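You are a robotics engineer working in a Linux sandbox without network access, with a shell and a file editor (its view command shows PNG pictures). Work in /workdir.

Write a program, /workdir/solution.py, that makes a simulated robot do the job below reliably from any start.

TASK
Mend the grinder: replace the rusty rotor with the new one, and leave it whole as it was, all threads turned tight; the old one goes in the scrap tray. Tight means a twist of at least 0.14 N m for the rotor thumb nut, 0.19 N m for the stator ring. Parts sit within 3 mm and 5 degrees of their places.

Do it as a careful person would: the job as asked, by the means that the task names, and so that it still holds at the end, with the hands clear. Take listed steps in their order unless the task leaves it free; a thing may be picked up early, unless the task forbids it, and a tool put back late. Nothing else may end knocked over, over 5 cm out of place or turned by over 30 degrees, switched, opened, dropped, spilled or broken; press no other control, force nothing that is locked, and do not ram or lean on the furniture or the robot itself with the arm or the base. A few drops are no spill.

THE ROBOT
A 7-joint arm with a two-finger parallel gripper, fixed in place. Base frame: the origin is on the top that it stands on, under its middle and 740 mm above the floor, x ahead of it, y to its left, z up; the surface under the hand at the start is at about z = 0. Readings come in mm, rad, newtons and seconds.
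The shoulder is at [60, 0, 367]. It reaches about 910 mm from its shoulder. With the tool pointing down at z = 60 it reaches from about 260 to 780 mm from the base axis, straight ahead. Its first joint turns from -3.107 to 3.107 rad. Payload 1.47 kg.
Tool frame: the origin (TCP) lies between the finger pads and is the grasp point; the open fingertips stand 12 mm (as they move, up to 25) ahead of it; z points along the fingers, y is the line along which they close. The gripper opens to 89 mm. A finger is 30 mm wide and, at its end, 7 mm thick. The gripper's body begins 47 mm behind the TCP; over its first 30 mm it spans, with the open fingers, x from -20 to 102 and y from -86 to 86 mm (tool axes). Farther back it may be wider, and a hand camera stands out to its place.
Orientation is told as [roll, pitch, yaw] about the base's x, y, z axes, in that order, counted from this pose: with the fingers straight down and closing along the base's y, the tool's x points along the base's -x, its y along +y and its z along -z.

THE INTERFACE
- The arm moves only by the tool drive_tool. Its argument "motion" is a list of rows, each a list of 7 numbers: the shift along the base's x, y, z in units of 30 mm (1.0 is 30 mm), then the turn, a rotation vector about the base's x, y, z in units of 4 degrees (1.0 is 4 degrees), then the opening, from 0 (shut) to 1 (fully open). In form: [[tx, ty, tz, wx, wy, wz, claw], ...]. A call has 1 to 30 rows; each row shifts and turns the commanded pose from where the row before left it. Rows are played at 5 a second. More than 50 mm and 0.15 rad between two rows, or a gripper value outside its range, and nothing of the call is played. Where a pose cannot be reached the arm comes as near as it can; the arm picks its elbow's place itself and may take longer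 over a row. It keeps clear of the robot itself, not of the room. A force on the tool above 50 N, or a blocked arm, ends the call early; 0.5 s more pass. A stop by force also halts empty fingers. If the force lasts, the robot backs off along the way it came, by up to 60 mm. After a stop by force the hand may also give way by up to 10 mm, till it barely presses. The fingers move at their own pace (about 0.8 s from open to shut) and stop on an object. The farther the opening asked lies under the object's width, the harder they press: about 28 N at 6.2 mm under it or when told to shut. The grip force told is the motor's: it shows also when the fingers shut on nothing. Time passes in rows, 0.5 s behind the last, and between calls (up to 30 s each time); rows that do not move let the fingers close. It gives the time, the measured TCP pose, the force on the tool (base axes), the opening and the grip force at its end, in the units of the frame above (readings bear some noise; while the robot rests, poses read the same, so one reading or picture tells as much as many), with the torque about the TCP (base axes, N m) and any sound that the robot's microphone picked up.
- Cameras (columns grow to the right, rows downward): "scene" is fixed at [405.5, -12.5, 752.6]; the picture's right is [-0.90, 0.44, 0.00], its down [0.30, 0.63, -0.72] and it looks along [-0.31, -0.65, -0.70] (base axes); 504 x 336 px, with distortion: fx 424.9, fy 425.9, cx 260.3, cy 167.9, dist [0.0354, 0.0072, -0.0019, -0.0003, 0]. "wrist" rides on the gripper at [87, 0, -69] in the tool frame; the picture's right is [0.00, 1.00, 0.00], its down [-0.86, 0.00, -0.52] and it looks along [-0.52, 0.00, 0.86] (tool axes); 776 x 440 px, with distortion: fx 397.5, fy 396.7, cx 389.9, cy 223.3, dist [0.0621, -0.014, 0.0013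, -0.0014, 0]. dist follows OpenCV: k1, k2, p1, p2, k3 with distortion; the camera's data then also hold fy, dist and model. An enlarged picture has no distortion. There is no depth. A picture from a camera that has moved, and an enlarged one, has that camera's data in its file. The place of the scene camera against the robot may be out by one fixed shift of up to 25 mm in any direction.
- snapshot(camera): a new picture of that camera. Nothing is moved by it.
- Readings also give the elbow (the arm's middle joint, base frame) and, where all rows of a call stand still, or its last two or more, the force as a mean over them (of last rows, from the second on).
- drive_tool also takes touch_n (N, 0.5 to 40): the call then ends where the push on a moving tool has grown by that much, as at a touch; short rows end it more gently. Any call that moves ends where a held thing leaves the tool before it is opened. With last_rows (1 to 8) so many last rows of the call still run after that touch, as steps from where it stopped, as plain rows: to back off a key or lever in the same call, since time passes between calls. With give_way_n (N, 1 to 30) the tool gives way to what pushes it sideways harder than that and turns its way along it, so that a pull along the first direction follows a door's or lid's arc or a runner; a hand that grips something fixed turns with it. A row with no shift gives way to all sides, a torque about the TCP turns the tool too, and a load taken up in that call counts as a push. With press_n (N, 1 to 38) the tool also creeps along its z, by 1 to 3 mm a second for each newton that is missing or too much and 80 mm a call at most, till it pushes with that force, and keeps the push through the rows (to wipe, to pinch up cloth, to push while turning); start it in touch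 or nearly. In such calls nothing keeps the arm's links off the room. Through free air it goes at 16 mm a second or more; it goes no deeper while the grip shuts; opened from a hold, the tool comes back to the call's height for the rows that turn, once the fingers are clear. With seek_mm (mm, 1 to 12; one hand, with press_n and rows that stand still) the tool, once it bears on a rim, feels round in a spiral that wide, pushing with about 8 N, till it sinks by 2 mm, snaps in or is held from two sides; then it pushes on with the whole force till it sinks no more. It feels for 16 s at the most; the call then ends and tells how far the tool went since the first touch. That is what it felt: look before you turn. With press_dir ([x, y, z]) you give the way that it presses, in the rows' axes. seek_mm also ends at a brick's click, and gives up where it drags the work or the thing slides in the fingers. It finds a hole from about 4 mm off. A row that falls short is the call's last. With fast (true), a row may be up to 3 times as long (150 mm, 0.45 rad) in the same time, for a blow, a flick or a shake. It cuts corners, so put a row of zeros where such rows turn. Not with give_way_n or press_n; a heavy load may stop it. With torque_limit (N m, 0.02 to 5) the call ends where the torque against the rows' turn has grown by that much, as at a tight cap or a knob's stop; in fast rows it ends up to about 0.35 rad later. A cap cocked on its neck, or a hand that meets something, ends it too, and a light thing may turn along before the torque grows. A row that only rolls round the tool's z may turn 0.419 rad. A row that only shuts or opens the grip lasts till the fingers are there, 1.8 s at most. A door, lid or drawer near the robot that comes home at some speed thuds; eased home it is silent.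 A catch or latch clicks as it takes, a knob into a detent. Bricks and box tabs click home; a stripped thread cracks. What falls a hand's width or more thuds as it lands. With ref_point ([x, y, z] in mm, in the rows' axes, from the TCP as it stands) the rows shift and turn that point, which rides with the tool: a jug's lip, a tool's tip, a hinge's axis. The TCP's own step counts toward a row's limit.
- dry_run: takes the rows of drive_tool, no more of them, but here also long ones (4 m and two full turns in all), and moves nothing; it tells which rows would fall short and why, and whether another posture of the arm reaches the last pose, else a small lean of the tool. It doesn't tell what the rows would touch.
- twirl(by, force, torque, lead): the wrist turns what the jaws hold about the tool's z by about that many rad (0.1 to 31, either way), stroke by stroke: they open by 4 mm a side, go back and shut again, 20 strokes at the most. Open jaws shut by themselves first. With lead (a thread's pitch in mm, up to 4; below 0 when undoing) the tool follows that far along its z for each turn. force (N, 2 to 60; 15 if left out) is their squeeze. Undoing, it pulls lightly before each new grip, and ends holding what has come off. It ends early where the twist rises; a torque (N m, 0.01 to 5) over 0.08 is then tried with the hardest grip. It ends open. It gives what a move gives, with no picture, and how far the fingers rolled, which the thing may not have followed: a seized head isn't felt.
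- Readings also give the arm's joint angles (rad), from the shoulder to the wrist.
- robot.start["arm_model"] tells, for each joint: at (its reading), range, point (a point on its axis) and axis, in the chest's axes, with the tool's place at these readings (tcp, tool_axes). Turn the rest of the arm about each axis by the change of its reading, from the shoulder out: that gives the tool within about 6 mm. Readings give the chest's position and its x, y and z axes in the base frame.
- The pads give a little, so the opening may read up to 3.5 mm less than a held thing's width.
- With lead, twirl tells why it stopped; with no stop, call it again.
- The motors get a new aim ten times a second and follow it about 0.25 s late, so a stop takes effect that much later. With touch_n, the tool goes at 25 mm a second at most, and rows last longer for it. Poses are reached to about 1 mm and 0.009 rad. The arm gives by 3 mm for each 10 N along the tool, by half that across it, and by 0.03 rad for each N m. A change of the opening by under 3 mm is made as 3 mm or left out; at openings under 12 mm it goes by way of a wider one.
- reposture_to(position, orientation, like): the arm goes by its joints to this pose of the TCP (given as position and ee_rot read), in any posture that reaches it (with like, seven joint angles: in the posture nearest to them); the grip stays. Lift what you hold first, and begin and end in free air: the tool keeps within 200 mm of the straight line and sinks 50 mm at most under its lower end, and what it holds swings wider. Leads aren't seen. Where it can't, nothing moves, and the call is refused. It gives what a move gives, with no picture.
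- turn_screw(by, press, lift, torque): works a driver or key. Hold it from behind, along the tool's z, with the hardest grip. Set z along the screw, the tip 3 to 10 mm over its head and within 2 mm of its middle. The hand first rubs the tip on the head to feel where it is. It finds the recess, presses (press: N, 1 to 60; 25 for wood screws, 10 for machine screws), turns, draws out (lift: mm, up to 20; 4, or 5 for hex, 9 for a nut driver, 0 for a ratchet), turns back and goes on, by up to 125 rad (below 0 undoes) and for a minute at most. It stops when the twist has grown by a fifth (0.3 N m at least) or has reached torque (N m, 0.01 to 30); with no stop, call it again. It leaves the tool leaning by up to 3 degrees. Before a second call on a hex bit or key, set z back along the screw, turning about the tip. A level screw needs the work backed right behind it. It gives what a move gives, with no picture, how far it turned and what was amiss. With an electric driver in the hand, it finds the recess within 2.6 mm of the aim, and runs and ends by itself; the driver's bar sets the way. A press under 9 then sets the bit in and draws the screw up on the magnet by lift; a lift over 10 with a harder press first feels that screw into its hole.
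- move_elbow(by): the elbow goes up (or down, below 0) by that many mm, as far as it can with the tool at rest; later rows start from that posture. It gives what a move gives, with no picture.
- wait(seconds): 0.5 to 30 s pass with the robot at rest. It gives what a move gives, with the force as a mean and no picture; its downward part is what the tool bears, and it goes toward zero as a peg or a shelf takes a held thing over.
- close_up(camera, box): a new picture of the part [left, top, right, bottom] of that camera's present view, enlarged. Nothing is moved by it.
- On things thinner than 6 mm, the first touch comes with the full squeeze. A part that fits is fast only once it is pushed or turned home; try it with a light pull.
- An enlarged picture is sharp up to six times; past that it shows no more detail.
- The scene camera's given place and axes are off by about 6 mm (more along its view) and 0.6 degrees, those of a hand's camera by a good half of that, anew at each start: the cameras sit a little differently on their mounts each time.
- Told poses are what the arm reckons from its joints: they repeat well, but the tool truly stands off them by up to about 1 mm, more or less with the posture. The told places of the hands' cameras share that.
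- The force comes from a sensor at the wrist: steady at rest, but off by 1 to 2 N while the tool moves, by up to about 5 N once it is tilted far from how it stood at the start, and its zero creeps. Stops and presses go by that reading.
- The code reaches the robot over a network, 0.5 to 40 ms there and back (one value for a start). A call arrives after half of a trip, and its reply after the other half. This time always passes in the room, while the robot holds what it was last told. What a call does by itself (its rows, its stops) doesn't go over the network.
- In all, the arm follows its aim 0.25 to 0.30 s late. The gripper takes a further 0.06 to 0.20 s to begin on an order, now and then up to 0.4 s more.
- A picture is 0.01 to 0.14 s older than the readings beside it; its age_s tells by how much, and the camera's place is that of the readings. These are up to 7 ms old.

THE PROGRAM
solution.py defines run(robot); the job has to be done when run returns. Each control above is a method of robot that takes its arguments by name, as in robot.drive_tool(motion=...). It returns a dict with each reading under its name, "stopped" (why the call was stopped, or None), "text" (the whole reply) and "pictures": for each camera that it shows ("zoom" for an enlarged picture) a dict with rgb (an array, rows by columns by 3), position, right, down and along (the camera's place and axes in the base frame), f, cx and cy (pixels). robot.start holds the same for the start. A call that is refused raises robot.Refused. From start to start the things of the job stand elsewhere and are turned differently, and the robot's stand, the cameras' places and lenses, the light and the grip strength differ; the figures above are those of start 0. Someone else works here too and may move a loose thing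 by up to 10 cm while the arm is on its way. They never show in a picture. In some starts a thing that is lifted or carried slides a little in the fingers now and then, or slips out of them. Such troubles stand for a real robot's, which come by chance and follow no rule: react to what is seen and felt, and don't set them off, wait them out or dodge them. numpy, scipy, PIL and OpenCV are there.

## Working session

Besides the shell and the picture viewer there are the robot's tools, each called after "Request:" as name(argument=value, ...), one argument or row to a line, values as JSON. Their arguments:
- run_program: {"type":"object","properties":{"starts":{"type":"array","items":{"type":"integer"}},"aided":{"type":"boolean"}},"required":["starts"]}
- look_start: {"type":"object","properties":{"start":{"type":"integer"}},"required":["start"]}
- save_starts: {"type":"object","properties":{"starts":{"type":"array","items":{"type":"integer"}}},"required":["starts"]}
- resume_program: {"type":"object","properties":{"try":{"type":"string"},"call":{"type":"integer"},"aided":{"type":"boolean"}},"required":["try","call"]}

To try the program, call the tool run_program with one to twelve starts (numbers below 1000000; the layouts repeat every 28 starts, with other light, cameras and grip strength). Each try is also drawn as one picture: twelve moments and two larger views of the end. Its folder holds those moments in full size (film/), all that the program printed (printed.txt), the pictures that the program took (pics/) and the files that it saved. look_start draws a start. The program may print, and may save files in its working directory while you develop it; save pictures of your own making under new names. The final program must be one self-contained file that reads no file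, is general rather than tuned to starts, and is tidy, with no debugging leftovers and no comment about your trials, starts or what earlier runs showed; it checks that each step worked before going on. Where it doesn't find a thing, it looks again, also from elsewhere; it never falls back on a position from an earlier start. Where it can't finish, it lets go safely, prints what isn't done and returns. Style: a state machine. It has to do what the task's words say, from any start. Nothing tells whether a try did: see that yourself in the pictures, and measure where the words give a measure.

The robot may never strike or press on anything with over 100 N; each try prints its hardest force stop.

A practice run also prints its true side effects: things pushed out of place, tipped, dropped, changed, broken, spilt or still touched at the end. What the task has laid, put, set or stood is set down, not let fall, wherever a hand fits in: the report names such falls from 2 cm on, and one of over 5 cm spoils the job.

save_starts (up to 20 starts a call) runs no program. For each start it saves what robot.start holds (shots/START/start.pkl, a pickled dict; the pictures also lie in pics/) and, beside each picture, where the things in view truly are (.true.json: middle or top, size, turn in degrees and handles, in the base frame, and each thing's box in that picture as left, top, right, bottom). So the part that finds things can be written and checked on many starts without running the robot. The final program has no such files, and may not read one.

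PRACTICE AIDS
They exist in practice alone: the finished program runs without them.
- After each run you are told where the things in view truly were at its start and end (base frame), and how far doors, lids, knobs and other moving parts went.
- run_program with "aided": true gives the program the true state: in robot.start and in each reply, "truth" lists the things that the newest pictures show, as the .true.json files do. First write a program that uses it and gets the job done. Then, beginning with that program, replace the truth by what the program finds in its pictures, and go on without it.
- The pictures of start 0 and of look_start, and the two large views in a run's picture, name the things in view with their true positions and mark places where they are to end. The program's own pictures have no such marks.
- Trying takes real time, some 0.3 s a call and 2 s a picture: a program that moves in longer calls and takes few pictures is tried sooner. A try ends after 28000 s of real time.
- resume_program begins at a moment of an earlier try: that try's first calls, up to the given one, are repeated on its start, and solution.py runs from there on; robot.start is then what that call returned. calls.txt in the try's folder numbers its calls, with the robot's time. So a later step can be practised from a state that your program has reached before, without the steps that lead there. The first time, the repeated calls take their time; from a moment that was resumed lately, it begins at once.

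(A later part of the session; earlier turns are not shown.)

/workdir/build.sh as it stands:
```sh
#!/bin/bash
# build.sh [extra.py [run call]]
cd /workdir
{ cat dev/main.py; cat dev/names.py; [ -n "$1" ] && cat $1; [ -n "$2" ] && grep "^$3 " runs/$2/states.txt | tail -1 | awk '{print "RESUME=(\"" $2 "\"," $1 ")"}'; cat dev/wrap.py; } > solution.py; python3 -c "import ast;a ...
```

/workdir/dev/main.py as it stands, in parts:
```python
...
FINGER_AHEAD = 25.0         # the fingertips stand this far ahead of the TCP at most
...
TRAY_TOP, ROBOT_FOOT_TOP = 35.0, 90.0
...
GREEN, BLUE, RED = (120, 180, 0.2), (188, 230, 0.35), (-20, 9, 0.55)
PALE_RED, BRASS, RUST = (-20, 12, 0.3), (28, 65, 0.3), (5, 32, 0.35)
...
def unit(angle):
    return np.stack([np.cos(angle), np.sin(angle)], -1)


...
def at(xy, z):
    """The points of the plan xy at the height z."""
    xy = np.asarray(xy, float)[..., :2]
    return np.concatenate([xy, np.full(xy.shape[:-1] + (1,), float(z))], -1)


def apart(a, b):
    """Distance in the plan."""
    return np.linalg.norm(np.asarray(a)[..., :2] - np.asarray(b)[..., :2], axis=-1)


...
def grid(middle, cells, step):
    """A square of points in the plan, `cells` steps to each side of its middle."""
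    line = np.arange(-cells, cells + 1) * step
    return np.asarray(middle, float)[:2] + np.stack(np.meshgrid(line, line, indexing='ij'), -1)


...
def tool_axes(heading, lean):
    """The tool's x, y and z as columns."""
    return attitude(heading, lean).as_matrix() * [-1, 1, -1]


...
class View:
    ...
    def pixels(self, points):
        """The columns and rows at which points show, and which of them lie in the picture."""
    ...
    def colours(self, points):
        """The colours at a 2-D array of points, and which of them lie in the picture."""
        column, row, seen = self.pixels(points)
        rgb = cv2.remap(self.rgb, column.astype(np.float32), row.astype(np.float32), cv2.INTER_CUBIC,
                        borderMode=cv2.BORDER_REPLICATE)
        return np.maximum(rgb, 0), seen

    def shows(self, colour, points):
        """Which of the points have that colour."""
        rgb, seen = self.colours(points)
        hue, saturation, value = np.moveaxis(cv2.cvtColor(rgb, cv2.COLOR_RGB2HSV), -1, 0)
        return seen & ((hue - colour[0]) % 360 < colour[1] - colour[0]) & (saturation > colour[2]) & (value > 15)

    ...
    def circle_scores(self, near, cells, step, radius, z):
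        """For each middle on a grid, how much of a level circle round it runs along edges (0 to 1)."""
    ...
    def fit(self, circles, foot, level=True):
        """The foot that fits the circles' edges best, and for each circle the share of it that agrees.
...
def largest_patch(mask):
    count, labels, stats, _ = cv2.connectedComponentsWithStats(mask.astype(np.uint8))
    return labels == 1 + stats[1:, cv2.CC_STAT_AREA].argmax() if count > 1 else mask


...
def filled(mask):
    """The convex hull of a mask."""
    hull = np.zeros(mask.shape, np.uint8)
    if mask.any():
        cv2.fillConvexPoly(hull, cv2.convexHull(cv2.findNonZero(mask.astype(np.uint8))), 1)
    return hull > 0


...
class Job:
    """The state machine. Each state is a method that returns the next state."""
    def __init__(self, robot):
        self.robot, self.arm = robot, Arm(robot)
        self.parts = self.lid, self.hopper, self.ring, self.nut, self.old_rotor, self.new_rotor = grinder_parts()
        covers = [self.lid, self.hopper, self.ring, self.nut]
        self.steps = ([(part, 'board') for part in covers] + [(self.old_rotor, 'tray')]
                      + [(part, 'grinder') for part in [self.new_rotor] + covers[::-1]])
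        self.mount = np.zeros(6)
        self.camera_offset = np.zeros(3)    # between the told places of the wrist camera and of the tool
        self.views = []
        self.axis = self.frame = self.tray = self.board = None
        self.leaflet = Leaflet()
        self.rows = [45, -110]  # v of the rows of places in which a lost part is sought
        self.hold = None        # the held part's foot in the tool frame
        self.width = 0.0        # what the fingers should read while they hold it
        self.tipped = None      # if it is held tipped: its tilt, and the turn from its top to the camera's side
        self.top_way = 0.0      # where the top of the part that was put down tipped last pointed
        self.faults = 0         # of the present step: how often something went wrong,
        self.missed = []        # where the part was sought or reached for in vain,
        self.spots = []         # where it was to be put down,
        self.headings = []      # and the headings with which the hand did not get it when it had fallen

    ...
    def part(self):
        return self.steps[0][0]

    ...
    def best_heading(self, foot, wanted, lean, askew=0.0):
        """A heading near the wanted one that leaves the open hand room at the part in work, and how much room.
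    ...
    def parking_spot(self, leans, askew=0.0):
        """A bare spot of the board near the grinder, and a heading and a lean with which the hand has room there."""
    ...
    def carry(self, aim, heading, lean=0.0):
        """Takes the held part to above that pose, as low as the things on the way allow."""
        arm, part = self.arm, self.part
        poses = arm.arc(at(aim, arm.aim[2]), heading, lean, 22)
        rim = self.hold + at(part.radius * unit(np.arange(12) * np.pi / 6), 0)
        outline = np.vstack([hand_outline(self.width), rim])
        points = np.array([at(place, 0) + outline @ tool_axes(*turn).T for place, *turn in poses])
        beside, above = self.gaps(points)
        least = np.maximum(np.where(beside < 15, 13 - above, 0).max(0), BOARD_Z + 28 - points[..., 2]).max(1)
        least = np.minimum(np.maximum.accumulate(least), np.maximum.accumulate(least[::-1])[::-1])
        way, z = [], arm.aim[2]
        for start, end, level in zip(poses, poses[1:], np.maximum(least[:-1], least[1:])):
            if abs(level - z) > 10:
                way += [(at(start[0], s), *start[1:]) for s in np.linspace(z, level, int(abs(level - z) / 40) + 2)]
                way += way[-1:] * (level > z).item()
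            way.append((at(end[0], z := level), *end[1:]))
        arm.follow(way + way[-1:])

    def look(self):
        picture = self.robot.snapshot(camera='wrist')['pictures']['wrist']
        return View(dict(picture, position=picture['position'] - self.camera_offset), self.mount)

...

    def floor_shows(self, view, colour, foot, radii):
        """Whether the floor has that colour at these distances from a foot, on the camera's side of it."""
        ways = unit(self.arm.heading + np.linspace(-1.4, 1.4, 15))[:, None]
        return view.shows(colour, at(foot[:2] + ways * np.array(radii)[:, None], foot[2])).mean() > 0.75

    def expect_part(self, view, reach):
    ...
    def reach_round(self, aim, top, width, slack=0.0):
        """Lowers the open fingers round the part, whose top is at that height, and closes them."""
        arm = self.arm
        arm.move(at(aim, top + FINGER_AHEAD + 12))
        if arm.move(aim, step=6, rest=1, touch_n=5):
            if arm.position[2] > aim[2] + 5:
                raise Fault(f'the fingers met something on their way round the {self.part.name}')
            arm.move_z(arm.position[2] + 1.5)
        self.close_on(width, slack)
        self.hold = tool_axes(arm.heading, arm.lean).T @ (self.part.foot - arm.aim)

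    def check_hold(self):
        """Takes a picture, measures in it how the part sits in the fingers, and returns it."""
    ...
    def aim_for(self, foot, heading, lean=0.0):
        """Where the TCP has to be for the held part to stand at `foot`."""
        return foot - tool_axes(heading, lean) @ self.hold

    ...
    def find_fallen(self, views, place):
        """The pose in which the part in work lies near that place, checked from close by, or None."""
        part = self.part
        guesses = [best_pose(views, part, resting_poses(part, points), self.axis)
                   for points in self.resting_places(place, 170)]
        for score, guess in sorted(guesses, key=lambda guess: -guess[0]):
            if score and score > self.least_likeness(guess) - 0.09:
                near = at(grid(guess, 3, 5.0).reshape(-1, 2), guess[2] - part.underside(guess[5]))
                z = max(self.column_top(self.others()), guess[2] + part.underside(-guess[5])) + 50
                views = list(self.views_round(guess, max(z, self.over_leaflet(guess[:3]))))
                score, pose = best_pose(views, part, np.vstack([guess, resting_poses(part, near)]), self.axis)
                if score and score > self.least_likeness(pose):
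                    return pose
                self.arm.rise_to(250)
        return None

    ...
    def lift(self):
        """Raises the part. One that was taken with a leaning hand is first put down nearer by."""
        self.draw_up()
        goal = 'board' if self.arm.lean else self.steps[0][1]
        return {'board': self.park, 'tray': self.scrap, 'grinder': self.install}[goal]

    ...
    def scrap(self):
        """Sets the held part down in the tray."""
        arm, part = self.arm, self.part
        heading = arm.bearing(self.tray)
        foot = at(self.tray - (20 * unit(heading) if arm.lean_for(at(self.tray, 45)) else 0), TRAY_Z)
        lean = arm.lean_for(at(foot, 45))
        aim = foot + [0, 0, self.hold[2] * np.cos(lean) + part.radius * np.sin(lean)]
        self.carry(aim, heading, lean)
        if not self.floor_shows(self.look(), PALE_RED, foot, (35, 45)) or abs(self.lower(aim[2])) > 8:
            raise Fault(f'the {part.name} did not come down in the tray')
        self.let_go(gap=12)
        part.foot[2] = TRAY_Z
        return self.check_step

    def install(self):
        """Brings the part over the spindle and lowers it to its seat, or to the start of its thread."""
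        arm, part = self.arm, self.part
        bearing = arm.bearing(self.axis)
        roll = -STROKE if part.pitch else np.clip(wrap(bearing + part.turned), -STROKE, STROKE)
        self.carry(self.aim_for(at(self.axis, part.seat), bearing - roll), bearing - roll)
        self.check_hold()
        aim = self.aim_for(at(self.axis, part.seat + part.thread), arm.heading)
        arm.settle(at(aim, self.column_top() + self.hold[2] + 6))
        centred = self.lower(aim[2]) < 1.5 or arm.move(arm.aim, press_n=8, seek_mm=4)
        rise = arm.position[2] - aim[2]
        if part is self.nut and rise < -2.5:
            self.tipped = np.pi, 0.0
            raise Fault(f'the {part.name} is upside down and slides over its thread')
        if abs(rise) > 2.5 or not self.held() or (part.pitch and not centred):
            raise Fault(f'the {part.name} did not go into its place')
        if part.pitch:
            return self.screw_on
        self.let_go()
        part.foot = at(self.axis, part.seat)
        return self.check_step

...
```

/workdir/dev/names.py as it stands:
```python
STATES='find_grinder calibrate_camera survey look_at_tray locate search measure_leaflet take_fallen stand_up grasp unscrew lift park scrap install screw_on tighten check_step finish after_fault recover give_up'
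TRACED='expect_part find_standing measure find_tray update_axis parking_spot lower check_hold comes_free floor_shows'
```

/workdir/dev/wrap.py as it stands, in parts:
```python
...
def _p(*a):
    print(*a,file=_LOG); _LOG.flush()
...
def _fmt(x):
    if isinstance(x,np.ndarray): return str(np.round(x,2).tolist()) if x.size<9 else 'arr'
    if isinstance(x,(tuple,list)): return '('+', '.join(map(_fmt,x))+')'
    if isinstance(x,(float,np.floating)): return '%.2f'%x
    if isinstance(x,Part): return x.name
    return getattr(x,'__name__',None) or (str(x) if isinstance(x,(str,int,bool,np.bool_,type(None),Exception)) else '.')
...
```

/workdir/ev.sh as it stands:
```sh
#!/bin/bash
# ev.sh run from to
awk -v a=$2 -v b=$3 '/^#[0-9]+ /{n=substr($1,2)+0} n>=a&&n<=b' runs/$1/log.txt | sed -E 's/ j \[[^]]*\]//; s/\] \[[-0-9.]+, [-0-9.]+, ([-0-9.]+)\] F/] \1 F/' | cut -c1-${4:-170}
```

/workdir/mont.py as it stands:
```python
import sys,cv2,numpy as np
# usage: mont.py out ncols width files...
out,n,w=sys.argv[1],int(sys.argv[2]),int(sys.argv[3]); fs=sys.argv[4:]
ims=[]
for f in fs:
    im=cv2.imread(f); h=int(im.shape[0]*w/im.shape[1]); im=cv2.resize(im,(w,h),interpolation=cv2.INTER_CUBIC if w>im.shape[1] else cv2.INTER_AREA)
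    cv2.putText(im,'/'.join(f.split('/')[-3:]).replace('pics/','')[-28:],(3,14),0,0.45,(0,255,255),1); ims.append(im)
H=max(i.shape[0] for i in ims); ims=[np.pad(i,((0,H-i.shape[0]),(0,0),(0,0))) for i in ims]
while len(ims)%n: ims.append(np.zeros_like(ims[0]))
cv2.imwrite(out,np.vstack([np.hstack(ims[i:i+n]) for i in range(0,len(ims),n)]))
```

View /tmp/m.png

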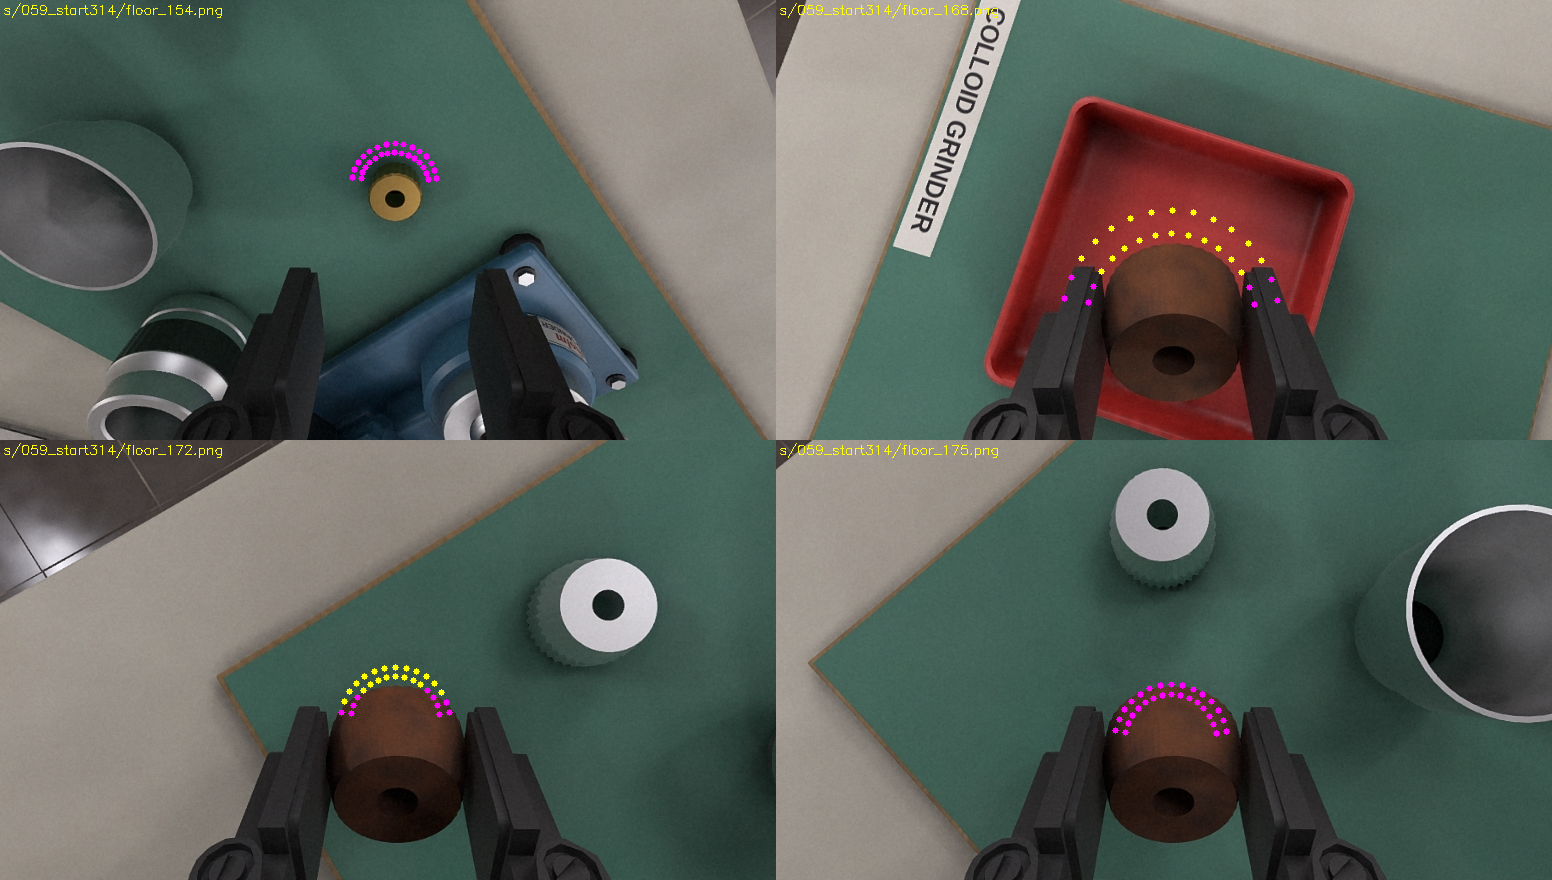

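```bash
cd /workdir && python3 - <<'E'
s=open('dev/main.py').read()
def rep(a,b):
    global s
    assert s.count(a)==1,(s.count(a),a)
    s=s.replace(a,b)
rep('''        self.width = 0.0        # what the fingers should read while they hold it
''','''        self.width = 0.0        # what the fingers should read while they hold it
        self.grip_lean = 0.0    # how the hand leant when it took it
''')
rep('''    def floor_shows(self, view, colour, foot, radii):
        """Whether the floor has that colour at these distances from a foot, on the camera's side of it."""
        ways = unit(self.arm.heading + np.linspace(-1.4, 1.4, 15))[:, None]
        return view.shows(colour, at(foot[:2] + ways * np.array(radii)[:, None], foot[2])).mean() > 0.75
''','''    def in_sight(self, view, points):
        """Which of the points are hidden neither by the fingers nor by the held part."""
        arm = self.arm
        lines = (np.linspace(points, view.eye, 60) - arm.position) @ arm.axes
        x, y, z = np.moveaxis(lines, -1, 0)
        hidden = (np.abs(x) < 17) & (np.abs(np.abs(y) - arm.now['grip_width'] / 2 - 5) < 8) & (z < FINGER_AHEAD + 2)
        if self.hold is not None:
            x, y, z = np.moveaxis((lines - self.hold) @ tool_axes(0, self.grip_lean).T, -1, 0)
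            radii, heights = np.transpose(self.part.profile)
            hidden |= np.hypot(x, y) < np.interp(z, heights, radii + 2, left=0, right=0)
        return ~hidden.any(0)

    def floor_shows(self, view, colour, foot, radii):
        """Whether the floor has that colour at these distances from a foot, on the camera's side of it."""
        ways = unit(self.arm.heading + np.linspace(-1.4, 1.4, 15))[:, None]
        points = at(foot[:2] + ways * np.array(radii)[:, None], foot[2])
        in_sight = self.in_sight(view, points)
        return np.sum(view.shows(colour, points) & in_sight) > 0.75 * in_sight.sum()

    def may_lower(self, view, colour, foot, radii):
        """Whether the place under the held part looks free. Once several did not, the touch alone decides."""
        return self.floor_shows(view, colour, foot, radii) or len(self.spots) > 3
''')
rep('''        self.hold = tool_axes(arm.heading, arm.lean).T @ (self.part.foot - arm.aim)
''','''        self.hold, self.grip_lean = tool_axes(arm.heading, arm.lean).T @ (self.part.foot - arm.aim), arm.lean
''')
rep('''        arm, part = self.arm, self.part
        foot, heading, lean = self.parking_spot([arm.lean])
        self.carry(self.aim_for(foot, heading, lean), heading, lean)
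        free = self.floor_shows(self.check_hold(), GREEN, foot, part.radius + np.array([-2, 2]))
''','''        part = self.part
        foot, heading, lean = self.parking_spot([self.grip_lean])
        self.carry(self.aim_for(foot, heading, lean), heading, lean)
        free = self.may_lower(self.check_hold(), GREEN, foot, part.radius + 15 * lean + np.array([-2, 2]))
''')
rep('''        if not self.floor_shows(self.look(), PALE_RED, foot, (35, 45)) or''','''        if not self.may_lower(self.look(), PALE_RED, foot, (35, 45)) or''')
rep("goal = 'board' if self.arm.lean else","goal = 'board' if self.grip_lean else")
open('dev/main.py','w').write(s)
E
python3 -c "
import numpy as np
print(np.linspace(np.zeros((15,2,3)),np.ones(3),60).shape)"
cat > dev/x_floor.py <<'E'

# practice experiment: draws the points that the floor check samples
_fs=Job.floor_shows
def _fs2(self,view,colour,foot,radii):
    ways=unit(self.arm.heading+np.linspace(-1.4,1.4,15))[:,None]
    pts=at(foot[:2]+ways*np.array(radii)[:,None],foot[2]); ok=view.shows(colour,pts); c,r,_=view.pixels(pts); vis=self.in_sight(view,pts)
    img=np.ascontiguousarray(view.rgb[...,::-1].astype(np.uint8))
    for x,y,k,v in zip(c.ravel(),r.ravel(),ok.ravel(),vis.ravel()): cv2.circle(img,(int(x),int(y)),3,(255,255,255) if not v else (0,255,255) if k else (255,0,255),-1)
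    cv2.imwrite('floor_%03d.png'%self.robot.n,img)
    _p('   . FLOOR',self.part.name,'good %d of %d'%((ok&vis).sum(),vis.sum()),'z',round(self.arm.aim[2]),'lean %.2f'%self.arm.lean,'hold',_fmt(self.hold))
    return _fs(self,view,colour,foot,radii)
Job.floor_shows=_fs2
def PRE(job):
    job.steps=job.steps[:5]; ml=job.may_lower; n=[0]
    def refuse_once(view,colour,*a):
        r=ml(view,colour,*a)
        if colour==PALE_RED and not n[0]: n[0]=1; return False
        return r
    job.may_lower=refuse_once
E
./build.sh dev/x_floor.py
```

```text
(60, 15, 2, 3)
```

Request:
run_program(
  starts=[314],
  aided=true,
)

```text
start 314: the program ran to its end; ended at 329 s after 222 calls; force stops 0; side effects: none; picture: runs/060_start314/film.png
truly, at the start (base frame, mm): new rotor middle [368.0, -281.0, 21.0], turned 92.0 degrees; grinder hopper middle [330.0, -525.0, 134.0], turned 90.0 degrees; hopper lid middle [330.0, -525.0, 165.0], turned 90.0 degrees; stator ring middle [330.0, -525.0, 89.0], turned 90.0 degrees; scrap top [305.0, -795.0, 13.0], turned 90.0 degrees; colloid grinder middle [273.0, -532.0, 56.0], turned 90.0 degrees
truly, at the end (base frame, mm): new rotor middle [368.0, -281.0, 21.0], turned 92.0 degrees; grinder hopper middle [242.0, -356.0, 34.0], turned 134.0 degrees; hopper lid middle [259.0, -645.0, 22.0], turned 91.0 degrees; rotor thumb nut middle [290.0, -292.0, 16.0], turned -150.0 degrees; stator ring middle [371.0, -404.0, 39.0], turned 160.0 degrees; rusty rotor middle [306.0, -780.0, 25.0], turned 85.0 degrees; scrap top [305.0, -795.0, 13.0], turned 90.0 degrees; scrap tray middle [305.0, -795.0, 22.0], turned 90.0 degrees; colloid grinder middle [273.0, -532.0, 56.0], turned 90.0 degrees; grinder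 kit board middle [285.0, -525.0, 5.0], turned 90.0 degrees
The grinder is whole and tight with its new rotor; the rusty one lies in the scrap tray.
t 329 hopper#52:stopped in row 16: the held thing left the to; rusty rotor#191:the rusty rotor did not come down in the tray
```

```bash
cd /workdir && grep -E "FLOOR" runs/060_start314/log.txt; ./ev.sh 060_start314 48 58 200;  ./ev.sh 060_start314 189 222 170 | grep -vE "settle|snapshot"; R=runs/060_start314; python3 mont.py /tmp/m.png 2 600 $(ls $R/floor_*.png | tail -6)
```

```text
   . FLOOR hopper lid good 30 of 30 z 72 lean 0.00 hold [0.37, -0.0, 35.01]
   . FLOOR hopper lid good 0 of 30 z 120 lean 0.00 hold None
   . FLOOR hopper good 30 of 30 z 86 lean 0.00 hold [-0.13, -0.0, 49.46]
   . FLOOR hopper good 0 of 30 z 134 lean 0.00 hold None
   . FLOOR stator ring good 28 of 28 z 77 lean 0.00 hold [1.27, 0.0, 39.71]
   . FLOOR stator ring good 0 of 30 z 144 lean 0.00 hold None
   . FLOOR thumb nut good 30 of 30 z 65 lean 0.00 hold [0.47, -0.0, 27.58]
   . FLOOR thumb nut good 0 of 30 z 112 lean 0.00 hold None
   . FLOOR rusty rotor good 16 of 16 z 82 lean 0.60 hold [-0.18, -0.0, 27.98]
   . FLOOR rusty rotor good 30 of 30 z 99 lean 0.00 hold [-0.68, 0.0, 28.07]
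   . FLOOR rusty rotor good 0 of 30 z 112 lean 0.00 hold None
   . FLOOR rusty rotor good 0 of 30 z 112 lean 0.00 hold None
   . FLOOR rusty rotor good 17 of 17 z 82 lean 0.55 hold [0.38, -0.0, 27.82]
   . FLOOR rusty rotor good 30 of 30 z 116 lean 0.55 hold None
#48 dr8 t53 [330.5, -524.9, 157.9] 2.049 F [0.2, 0.0, 0.2] Tz -0.01 w 77.5 0 E 577 
#49 dr1 t55 [330.4, -524.9, 158.0] 2.047 F [0.19, -0.04, 0.47] Tz -0.01 w 58.1 28 E 577 
#50 snapshot wrist 
   . measure ((27.15, 50.40), (28.75, 50.40)) [330.45, -525.1, 109.0] -> [330.49, -524.68, 109.68] 
   . check_hold -> . [-0.34, -0.0, 48.32]
== lift [hopper]
#51 dr4 t56 [330.7, -525.0, 175.4] 2.047 F [0.1, -0.2, -1.2] Tz 0.0 w 58.1 28 E 583 
      ~ grinder hopper [331.0, -525.0, 151.0] tilt 0 yaw 90.0 rel [0.3, 0.0, -24.4]
== park [hopper]
   . parking_spot (0.00) -> ([274.39, -324.85, 9.0], -0.89, 0.00) 
#52 dr16 t61 [274.0, -324.9, 85.3] 2.255 F [0.1, 0.0, 0.0] Tz -0.01 w 19.2 2 E 632 stopped in row 16: the held thing left the tool;M
      ~ grinder hopper [277.0, -330.0, 34.0] tilt 0 yaw 106.0 rel [3.0, -5.1, -51.3]
== after_fault [hopper] stopped in row 16: the held thing left the tool; the commanded pose is now the measured one
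== recover [hopper]
#53 dr1 t63 [274.2, -324.8, 85.2] 2.257 F [0.3, -0.1, 0.3] Tz 0.0 w 78.5 0 E 632 
#54 dr3 t64 [274.6, -325.0, 130.3] 2.255 F [0.4, -0.2, 0.2] Tz -0.02 w 78.5 0 E 650 
== search [hopper]
#55 dr3 t65 [273.5, -324.8, 250.1] 2.257 F [0.5, 0.3, -0.2] Tz 0.0 w 78.5 0 E 664 
#56 dr2 t66 [300.8, -366.5, 249.6] 2.154 F [0.1, 0.0, 0.2] Tz -0.01 w 78.5 0 E 660 
#57 dr2 t67 [300.6, -366.3, 249.9] 2.154 F [0.16, -0.04, 0.33] Tz -0.01 w 78.5 0 E 660 
   . settle 1 [-0.68, 0.09, -0.1]
#58 snapshot wrist 
#189 dr9 t282 [330.7, -525.2, 139.5] 2.047 F [-0.2, 0.3, -1.3] Tz 0.01 w 40.1 28 E 570 
      ~ rusty rotor [331.0, -525.0, 124.0] tilt 0 yaw 90.0 rel [0.3, 0.2, -15.5]
== scrap [rusty rotor]
#190 dr19 t287 [300.2, -775.9, 82.9] 1.875 F [1.2, 0.2, -2.0] Tz -0.1 w 40.1 28 E 400 
      ~ rusty rotor [303.0, -784.0, 70.0] tilt 34 yaw 76.0 rel [2.8, -8.1, -12.9]
   . FLOOR rusty rotor good 16 of 16 z 82 lean 0.60 hold [-0.18, -0.0, 27.98]
   . floor_shows . (-20, 12, 0.30) [300.12, -776.1, 13.0] (35, 45) -> True 
== after_fault [rusty rotor] the rusty rotor did not come down in the tray
== recover [rusty rotor]
#192 dr2 t288 [300.0, -776.1, 90.4] 1.875 F [1.2, 0.7, -2.0] Tz -0.12 w 40.1 28 E 405 
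      ~ rusty rotor [303.0, -784.0, 77.0] tilt 34 yaw 76.0 rel [3.0, -7.9, -13.4]
== park [rusty rotor]
   . parking_spot (0.00) -> ([354.39, -628.85, 9.0], -1.53, 0.00) 
#193 dr12 t291 [354.7, -629.7, 100.0] 1.616 F [0.0, 0.1, -1.5] Tz 0.0 w 40.1 28 E 455 
      ~ rusty rotor [355.0, -629.0, 84.0] tilt 0 yaw 65.0 rel [0.3, 0.7, -16.0]
   . measure ((15.92, 24.40), (5.27, 24.40)) [354.75, -629.63, 72.02] -> [354.59, -629.13, 71.93] 
   . check_hold -> . [-0.68, 0.0, 28.07]
   . FLOOR rusty rotor good 30 of 30 z 99 lean 0.00 hold [-0.68, 0.0, 28.07]
   . floor_shows . (120, 180, 0.20) [354.39, -628.85, 9.0] [18.0, 22.0] -> True 
#195 dr9 t293 [354.7, -629.5, 45.0] 1.616 F [0.0, 0.3, -1.3] Tz 0.01 w 39.6 27 E 422 
      ~ rusty rotor [355.0, -629.0, 29.0] tilt 0 yaw 67.0 rel [0.3, 0.5, -16.0]
#196 dr10 t296 [355.3, -629.7, 37.4] 1.616 F [-0.1, 0.1, -1.2] Tz 0.0 w 39.6 28 E 416 stopped in row 9: touch
      ~ rusty rotor [355.0, -629.0, 21.0] tilt 0 yaw 67.0 rel [-0.3, 0.7, -16.4]
   . lower 37.07 -> 0.33 
#197 dr1 t297 [355.4, -629.7, 37.4] 1.616 F [-0.03, 0.24, 0.05] Tz 0.01 w 59.3 0 E 416 
#198 dr3 t298 [355.0, -629.4, 82.1] 1.616 F [0.0, 0.1, 0.4] Tz 0.02 w 59.5 0 E 445 
== check_step [rusty rotor]
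#199 dr2 t299 [354.4, -629.5, 111.9] 1.616 F [-0.2, 0.2, 0.0] Tz 0.01 w 59.3 0 E 461 
   . expect_part . 45 -> [355.04, -629.32, 9.0] 
   . FLOOR rusty rotor good 0 of 30 z 112 lean 0.00 hold None
   . floor_shows . (-20, 12, 0.30) [355.04, -629.32, 9.0] [24.0, 28.0] -> False 
== look_at_tray [rusty rotor]
#201 dr1 t301 [354.7, -629.4, 150.1] 1.616 F [0.1, 0.2, 0.4] Tz 0.01 w 59.5 0 E 478 
#202 dr5 t303 [302.6, -782.3, 249.4] 1.873 F [0.7, 0.8, 0.0] Tz -0.06 w 59.3 0 E 455 
#203 dr2 t304 [302.4, -782.4, 249.9] 1.873 F [0.61, 0.79, 0.03] Tz -0.06 w 59.3 0 E 455 
   . find_tray . -> [306.22, -794.65] 
== locate [rusty rotor]
#205 dr5 t306 [355.0, -630.5, 150.8] 1.613 F [0.0, 0.2, 0.4] Tz 0.0 w 59.5 0 E 476 
#206 dr2 t308 [356.0, -629.7, 111.4] 1.614 F [0.3, 0.3, 0.3] Tz 0.0 w 59.3 0 E 460 
#207 dr2 t309 [353.7, -629.0, 112.1] 1.614 F [-0.1, 0.3, 0.3] Tz 0.0 w 59.5 0 E 462 
   . expect_part . 30 -> [355.35, -629.35, 9.0] 
   . FLOOR rusty rotor good 0 of 30 z 112 lean 0.00 hold None
   . floor_shows . (-20, 12, 0.30) [355.35, -629.35, 9.0] [24.0, 28.0] -> False 
== grasp [rusty rotor]
#209 dr2 t310 [354.7, -629.8, 70.1] 1.614 F [0.1, 0.0, 0.5] Tz 0.01 w 59.5 0 E 439 
#210 dr7 t312 [354.5, -629.2, 37.2] 1.614 F [0.3, 0.1, 0.6] Tz 0.01 w 59.3 0 E 417 
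#211 dr1 t314 [354.7, -629.1, 37.3] 1.614 F [0.32, 0.3, 0.69] Tz 0.01 w 39.6 28 E 417 
   . measure ((15.92, 24.40), (5.27, 24.40)) [354.76, -629.15, 9.3] -> [354.97, -629.53, 9.48] 
   . check_hold -> . [0.38, -0.0, 27.82]
== lift [rusty rotor]
#213 dr2 t315 [355.2, -629.4, 45.3] 1.614 F [-0.1, 0.4, -1.3] Tz 0.0 w 39.6 28 E 422 
      ~ rusty rotor [355.0, -629.0, 29.0] tilt 0 yaw 68.0 rel [-0.2, 0.4, -16.3]
== scrap [rusty rotor]
#214 dr15 t319 [299.6, -775.6, 83.3] 1.874 F [1.1, 0.5, -2.2] Tz -0.09 w 39.6 28 E 395 
      ~ rusty rotor [302.0, -784.0, 70.0] tilt 31 yaw 79.0 rel [2.4, -8.4, -13.3]
   . FLOOR rusty rotor good 17 of 17 z 82 lean 0.55 hold [0.38, -0.0, 27.82]
   . floor_shows . (-20, 12, 0.30) [300.31, -775.54, 13.0] (35, 45) -> True 
#216 dr5 t321 [299.6, -775.3, 56.1] 1.874 F [1.1, 0.4, -1.8] Tz -0.08 w 39.6 27 E 371 
      ~ rusty rotor [302.0, -783.0, 42.0] tilt 31 yaw 79.0 rel [2.4, -7.7, -14.1]
#217 dr10 t324 [299.8, -775.5, 46.8] 1.874 F [1.1, 0.5, -0.7] Tz -0.09 w 39.6 28 E 361 stopped in row 10: touch
      ~ rusty rotor [303.0, -784.0, 33.0] tilt 29 yaw 80.0 rel [3.2, -8.5, -13.8]
   . lower 47.17 -> -0.37 
#218 dr1 t325 [299.8, -775.5, 46.8] 1.874 F [1.16, 0.65, -0.29] Tz -0.1 w 51.1 0 E 361 
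      ~ rusty rotor [306.0, -780.0, 25.0] tilt 0 yaw 85.0 rel [6.2, -4.5, -21.8]
#219 dr3 t326 [300.0, -775.4, 91.8] 1.874 F [0.9, 0.8, -0.1] Tz -0.08 w 51.1 0 E 401 
== check_step [rusty rotor]
#220 dr2 t327 [299.9, -775.2, 116.0] 1.874 F [0.8, 0.7, -0.2] Tz -0.08 w 51.1 0 E 420 
   . expect_part . 45 -> [305.7, -779.49, 13.0] 
   . FLOOR rusty rotor good 30 of 30 z 116 lean 0.55 hold None
   . floor_shows . (-20, 12, 0.30) [305.7, -779.49, 13.0] [24.0, 28.0] -> True 
== finish []
#222 dr6 t329 [300.0, -775.7, 330.4] 1.874 F [0.7, 0.4, -0.2] Tz -0.06 w 51.1 0 E 498 
MOUNT [-1.0869118960542286, 3.338246396419945, 6.438697518029554, 0.006202310931962413, -0.006445561211534771, -0.002472905396566588]
OFFSET [1.1422205125037004, 0.6366558059078695, 0.0]
EVENTS ['hopper#52:stopped in row 16: the held thing left the to', 'rusty rotor#191:the rusty rotor did not come down in the tray']
```

View /tmp/m.png

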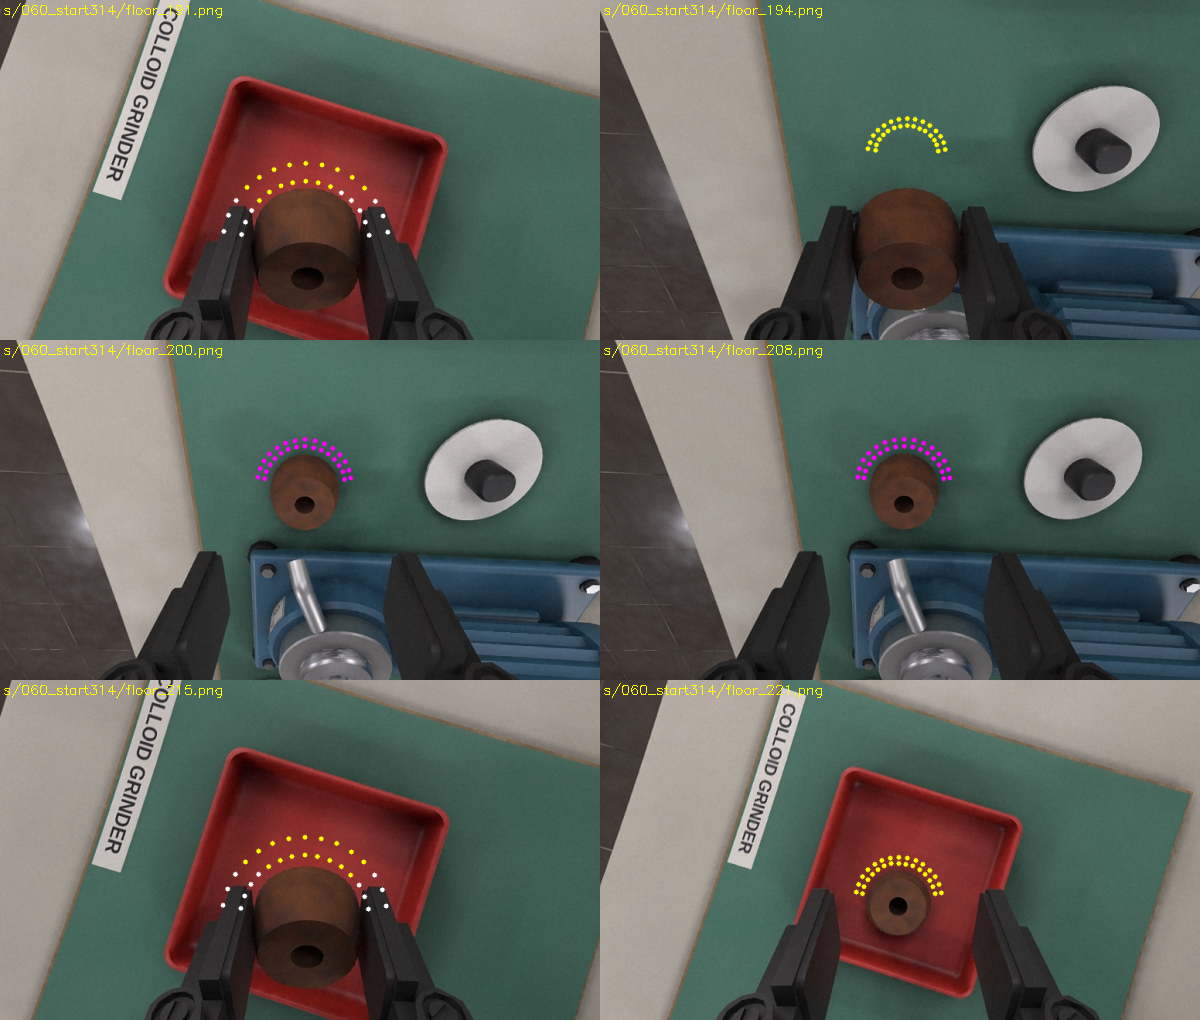

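```bash
cd /workdir && cat > dev/x_margins.py <<'E'

# practice experiment: logs how near each check comes to its bar
import sys as _sys
def _M(job,k,*v): _p('MARGIN',k.replace(' ','_'),*['%.3f'%x for x in v])
def PRE(job):
    arm=job.arm
    nm=lambda: job.part.name if job.steps else '-'
    fs=job.floor_shows
    def f1(view,colour,foot,radii):
        ways=unit(arm.heading+np.linspace(-1.4,1.4,15))[:,None]
        pts=at(foot[:2]+ways*np.array(radii)[:,None],foot[2]); vis=job.in_sight(view,pts); ok=view.shows(colour,pts)&vis
        who=_sys._getframe(1).f_code.co_name; r=fs(view,colour,foot,radii)
        if who=='may_lower' or r:
            _M(job,'floor:%s:%s'%(who,'green' if colour==GREEN else 'red'),ok.sum()/max(vis.sum(),1)); _M(job,'floor_visible',vis.sum())
            hsv=cv2.cvtColor(view.colours(pts)[0],cv2.COLOR_RGB2HSV)[vis]
            if len(hsv): h,s,v=np.median(np.c_[(hsv[:,0]+90)%360-90,hsv[:,1:]],0); k='green' if colour==GREEN else 'red'; _M(job,'hue:'+k,h); _M(job,'sat:'+k,s); _M(job,'val:'+k,v)
        return r
    job.floor_shows=f1
    ep=job.expect_part
    def f2(view,reach):
        foot=ep(view,reach); part=job.part; _,sh=view.fit(part.circles,foot); step=float(np.clip((view.eye[2]-foot[2]-part.circles[0][1])/280,0.5,1.2))
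        _M(job,'share_min:'+nm(),sh.min()); _M(job,'share_mean:'+nm(),sh.mean())
        _M(job,'score:'+nm(),np.mean([view.circle_scores(foot,3,step,r,foot[2]+h) for r,h in part.circles],0).max())
        ways=unit(np.arange(36)*np.pi/18)[:,None]; radius,height=part.circles[0]; face=at(foot[:2]+ways*radius*np.array([[0.6],[0.8]]),foot[2]+height)
        if part.colour:
            _M(job,'colour:'+nm(),view.shows(part.colour,face).mean()); h,s,v=np.median(cv2.cvtColor(view.colours(face)[0],cv2.COLOR_RGB2HSV).reshape(-1,3),0); _M(job,'hue:'+nm(),h); _M(job,'sat:'+nm(),s)
        elif part is job.lid: _M(job,'knob',np.median(view.colours(at(foot[:2]+ways*[[2],[5]],foot[2]+part.height))[0])/np.median(view.colours(face)[0]))
        elif part is job.new_rotor: _M(job,'not_rust',max(view.shows(c,face).mean() for c in (RUST,BRASS)))
        if _sys._getframe(1).f_code.co_name=='check_step' and job.steps[0][1]=='grinder': _M(job,'seated',apart(foot,job.axis))
        return foot
    job.expect_part=f2
    ft=job.find_tray
    def f3(view):
        r=ft(view); who=_sys._getframe(1).f_code.co_name
        if r is not None: _M(job,'tray_side',np.sqrt(filled(largest_patch(view.shows(RED,at(grid(job.axis,160,3.0),TRAY_TOP-8)))).sum()*9))
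        if who=='look_at_tray': _M(job,'tray_first_look',r is not None)
        return r
    job.find_tray=f3
    hd=job.held
    def f4():
        r=hd()
        if r: _M(job,'width_off:'+nm(),arm.now['grip_width']-job.width)
        return r
    job.held=f4
    lw=job.lower
    def f5(z):
        r=lw(z); _M(job,'lower:%s:%s'%(_sys._getframe(1).f_code.co_name,nm()),r); return r
    job.lower=f5
    ch=job.check_hold
    def f6():
        h=job.hold; r=ch(); _M(job,'hold_seen:'+nm(),job.hold is not h); _M(job,'hold_x',job.hold[0]-h[0]); _M(job,'hold_z',job.hold[2]-h[2]); return r
    job.check_hold=f6
    tn=job.turn
    def f7(angle,rate,**k):
        h=arm.heading; r=tn(angle,rate,**k); L=_sys._getframe(1)
        if r and L.f_code.co_name=='screw_on': _M(job,'thread_run:'+nm(),L.f_locals['done']+h-arm.heading-L.f_locals['length'])
        if L.f_code.co_name=='tighten': _M(job,'tighten_turn:'+nm(),h-arm.heading); _M(job,'tighten_stopped',r)
        return r
    job.turn=f7
    ps=job.parking_spot
    def f8(*a):
        r=ps(*a); _M(job,'park_room',job.best_heading(r[0],r[1],r[2])[1]); return r
    job.parking_spot=f8
    global calibrate; cb=calibrate
    def calibrate(views,*a):
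        r=cb(views,*a); _M(job,'cal_error',r[2]); _M(job,'cal_views',len(views)); return r
E
./build.sh dev/x_margins.py
cat > dev/t_margins.py <<'E'
import sys,glob,collections
d=collections.defaultdict(list)
for pat in sys.argv[1:]:
  for f in sorted(glob.glob('/workdir/runs/%s_*/log.txt'%pat)):
    for l in open(f):
        if l.startswith('MARGIN'):
            _,k,v=l.split()[:3]; d[k].append((float(v),f.split('start')[-1].split('/')[0]))
for k in sorted(d):
    v=sorted(d[k]); print('%-34s n=%-4d min %.2f(%s) %.2f med %.2f %.2f max %.2f(%s)'%(k,len(v),*v[0],v[min(1,len(v)-1)][0],v[len(v)//2][0],v[max(-2,-len(v))][0],*v[-1]))
E
```

```text
(no output)
```

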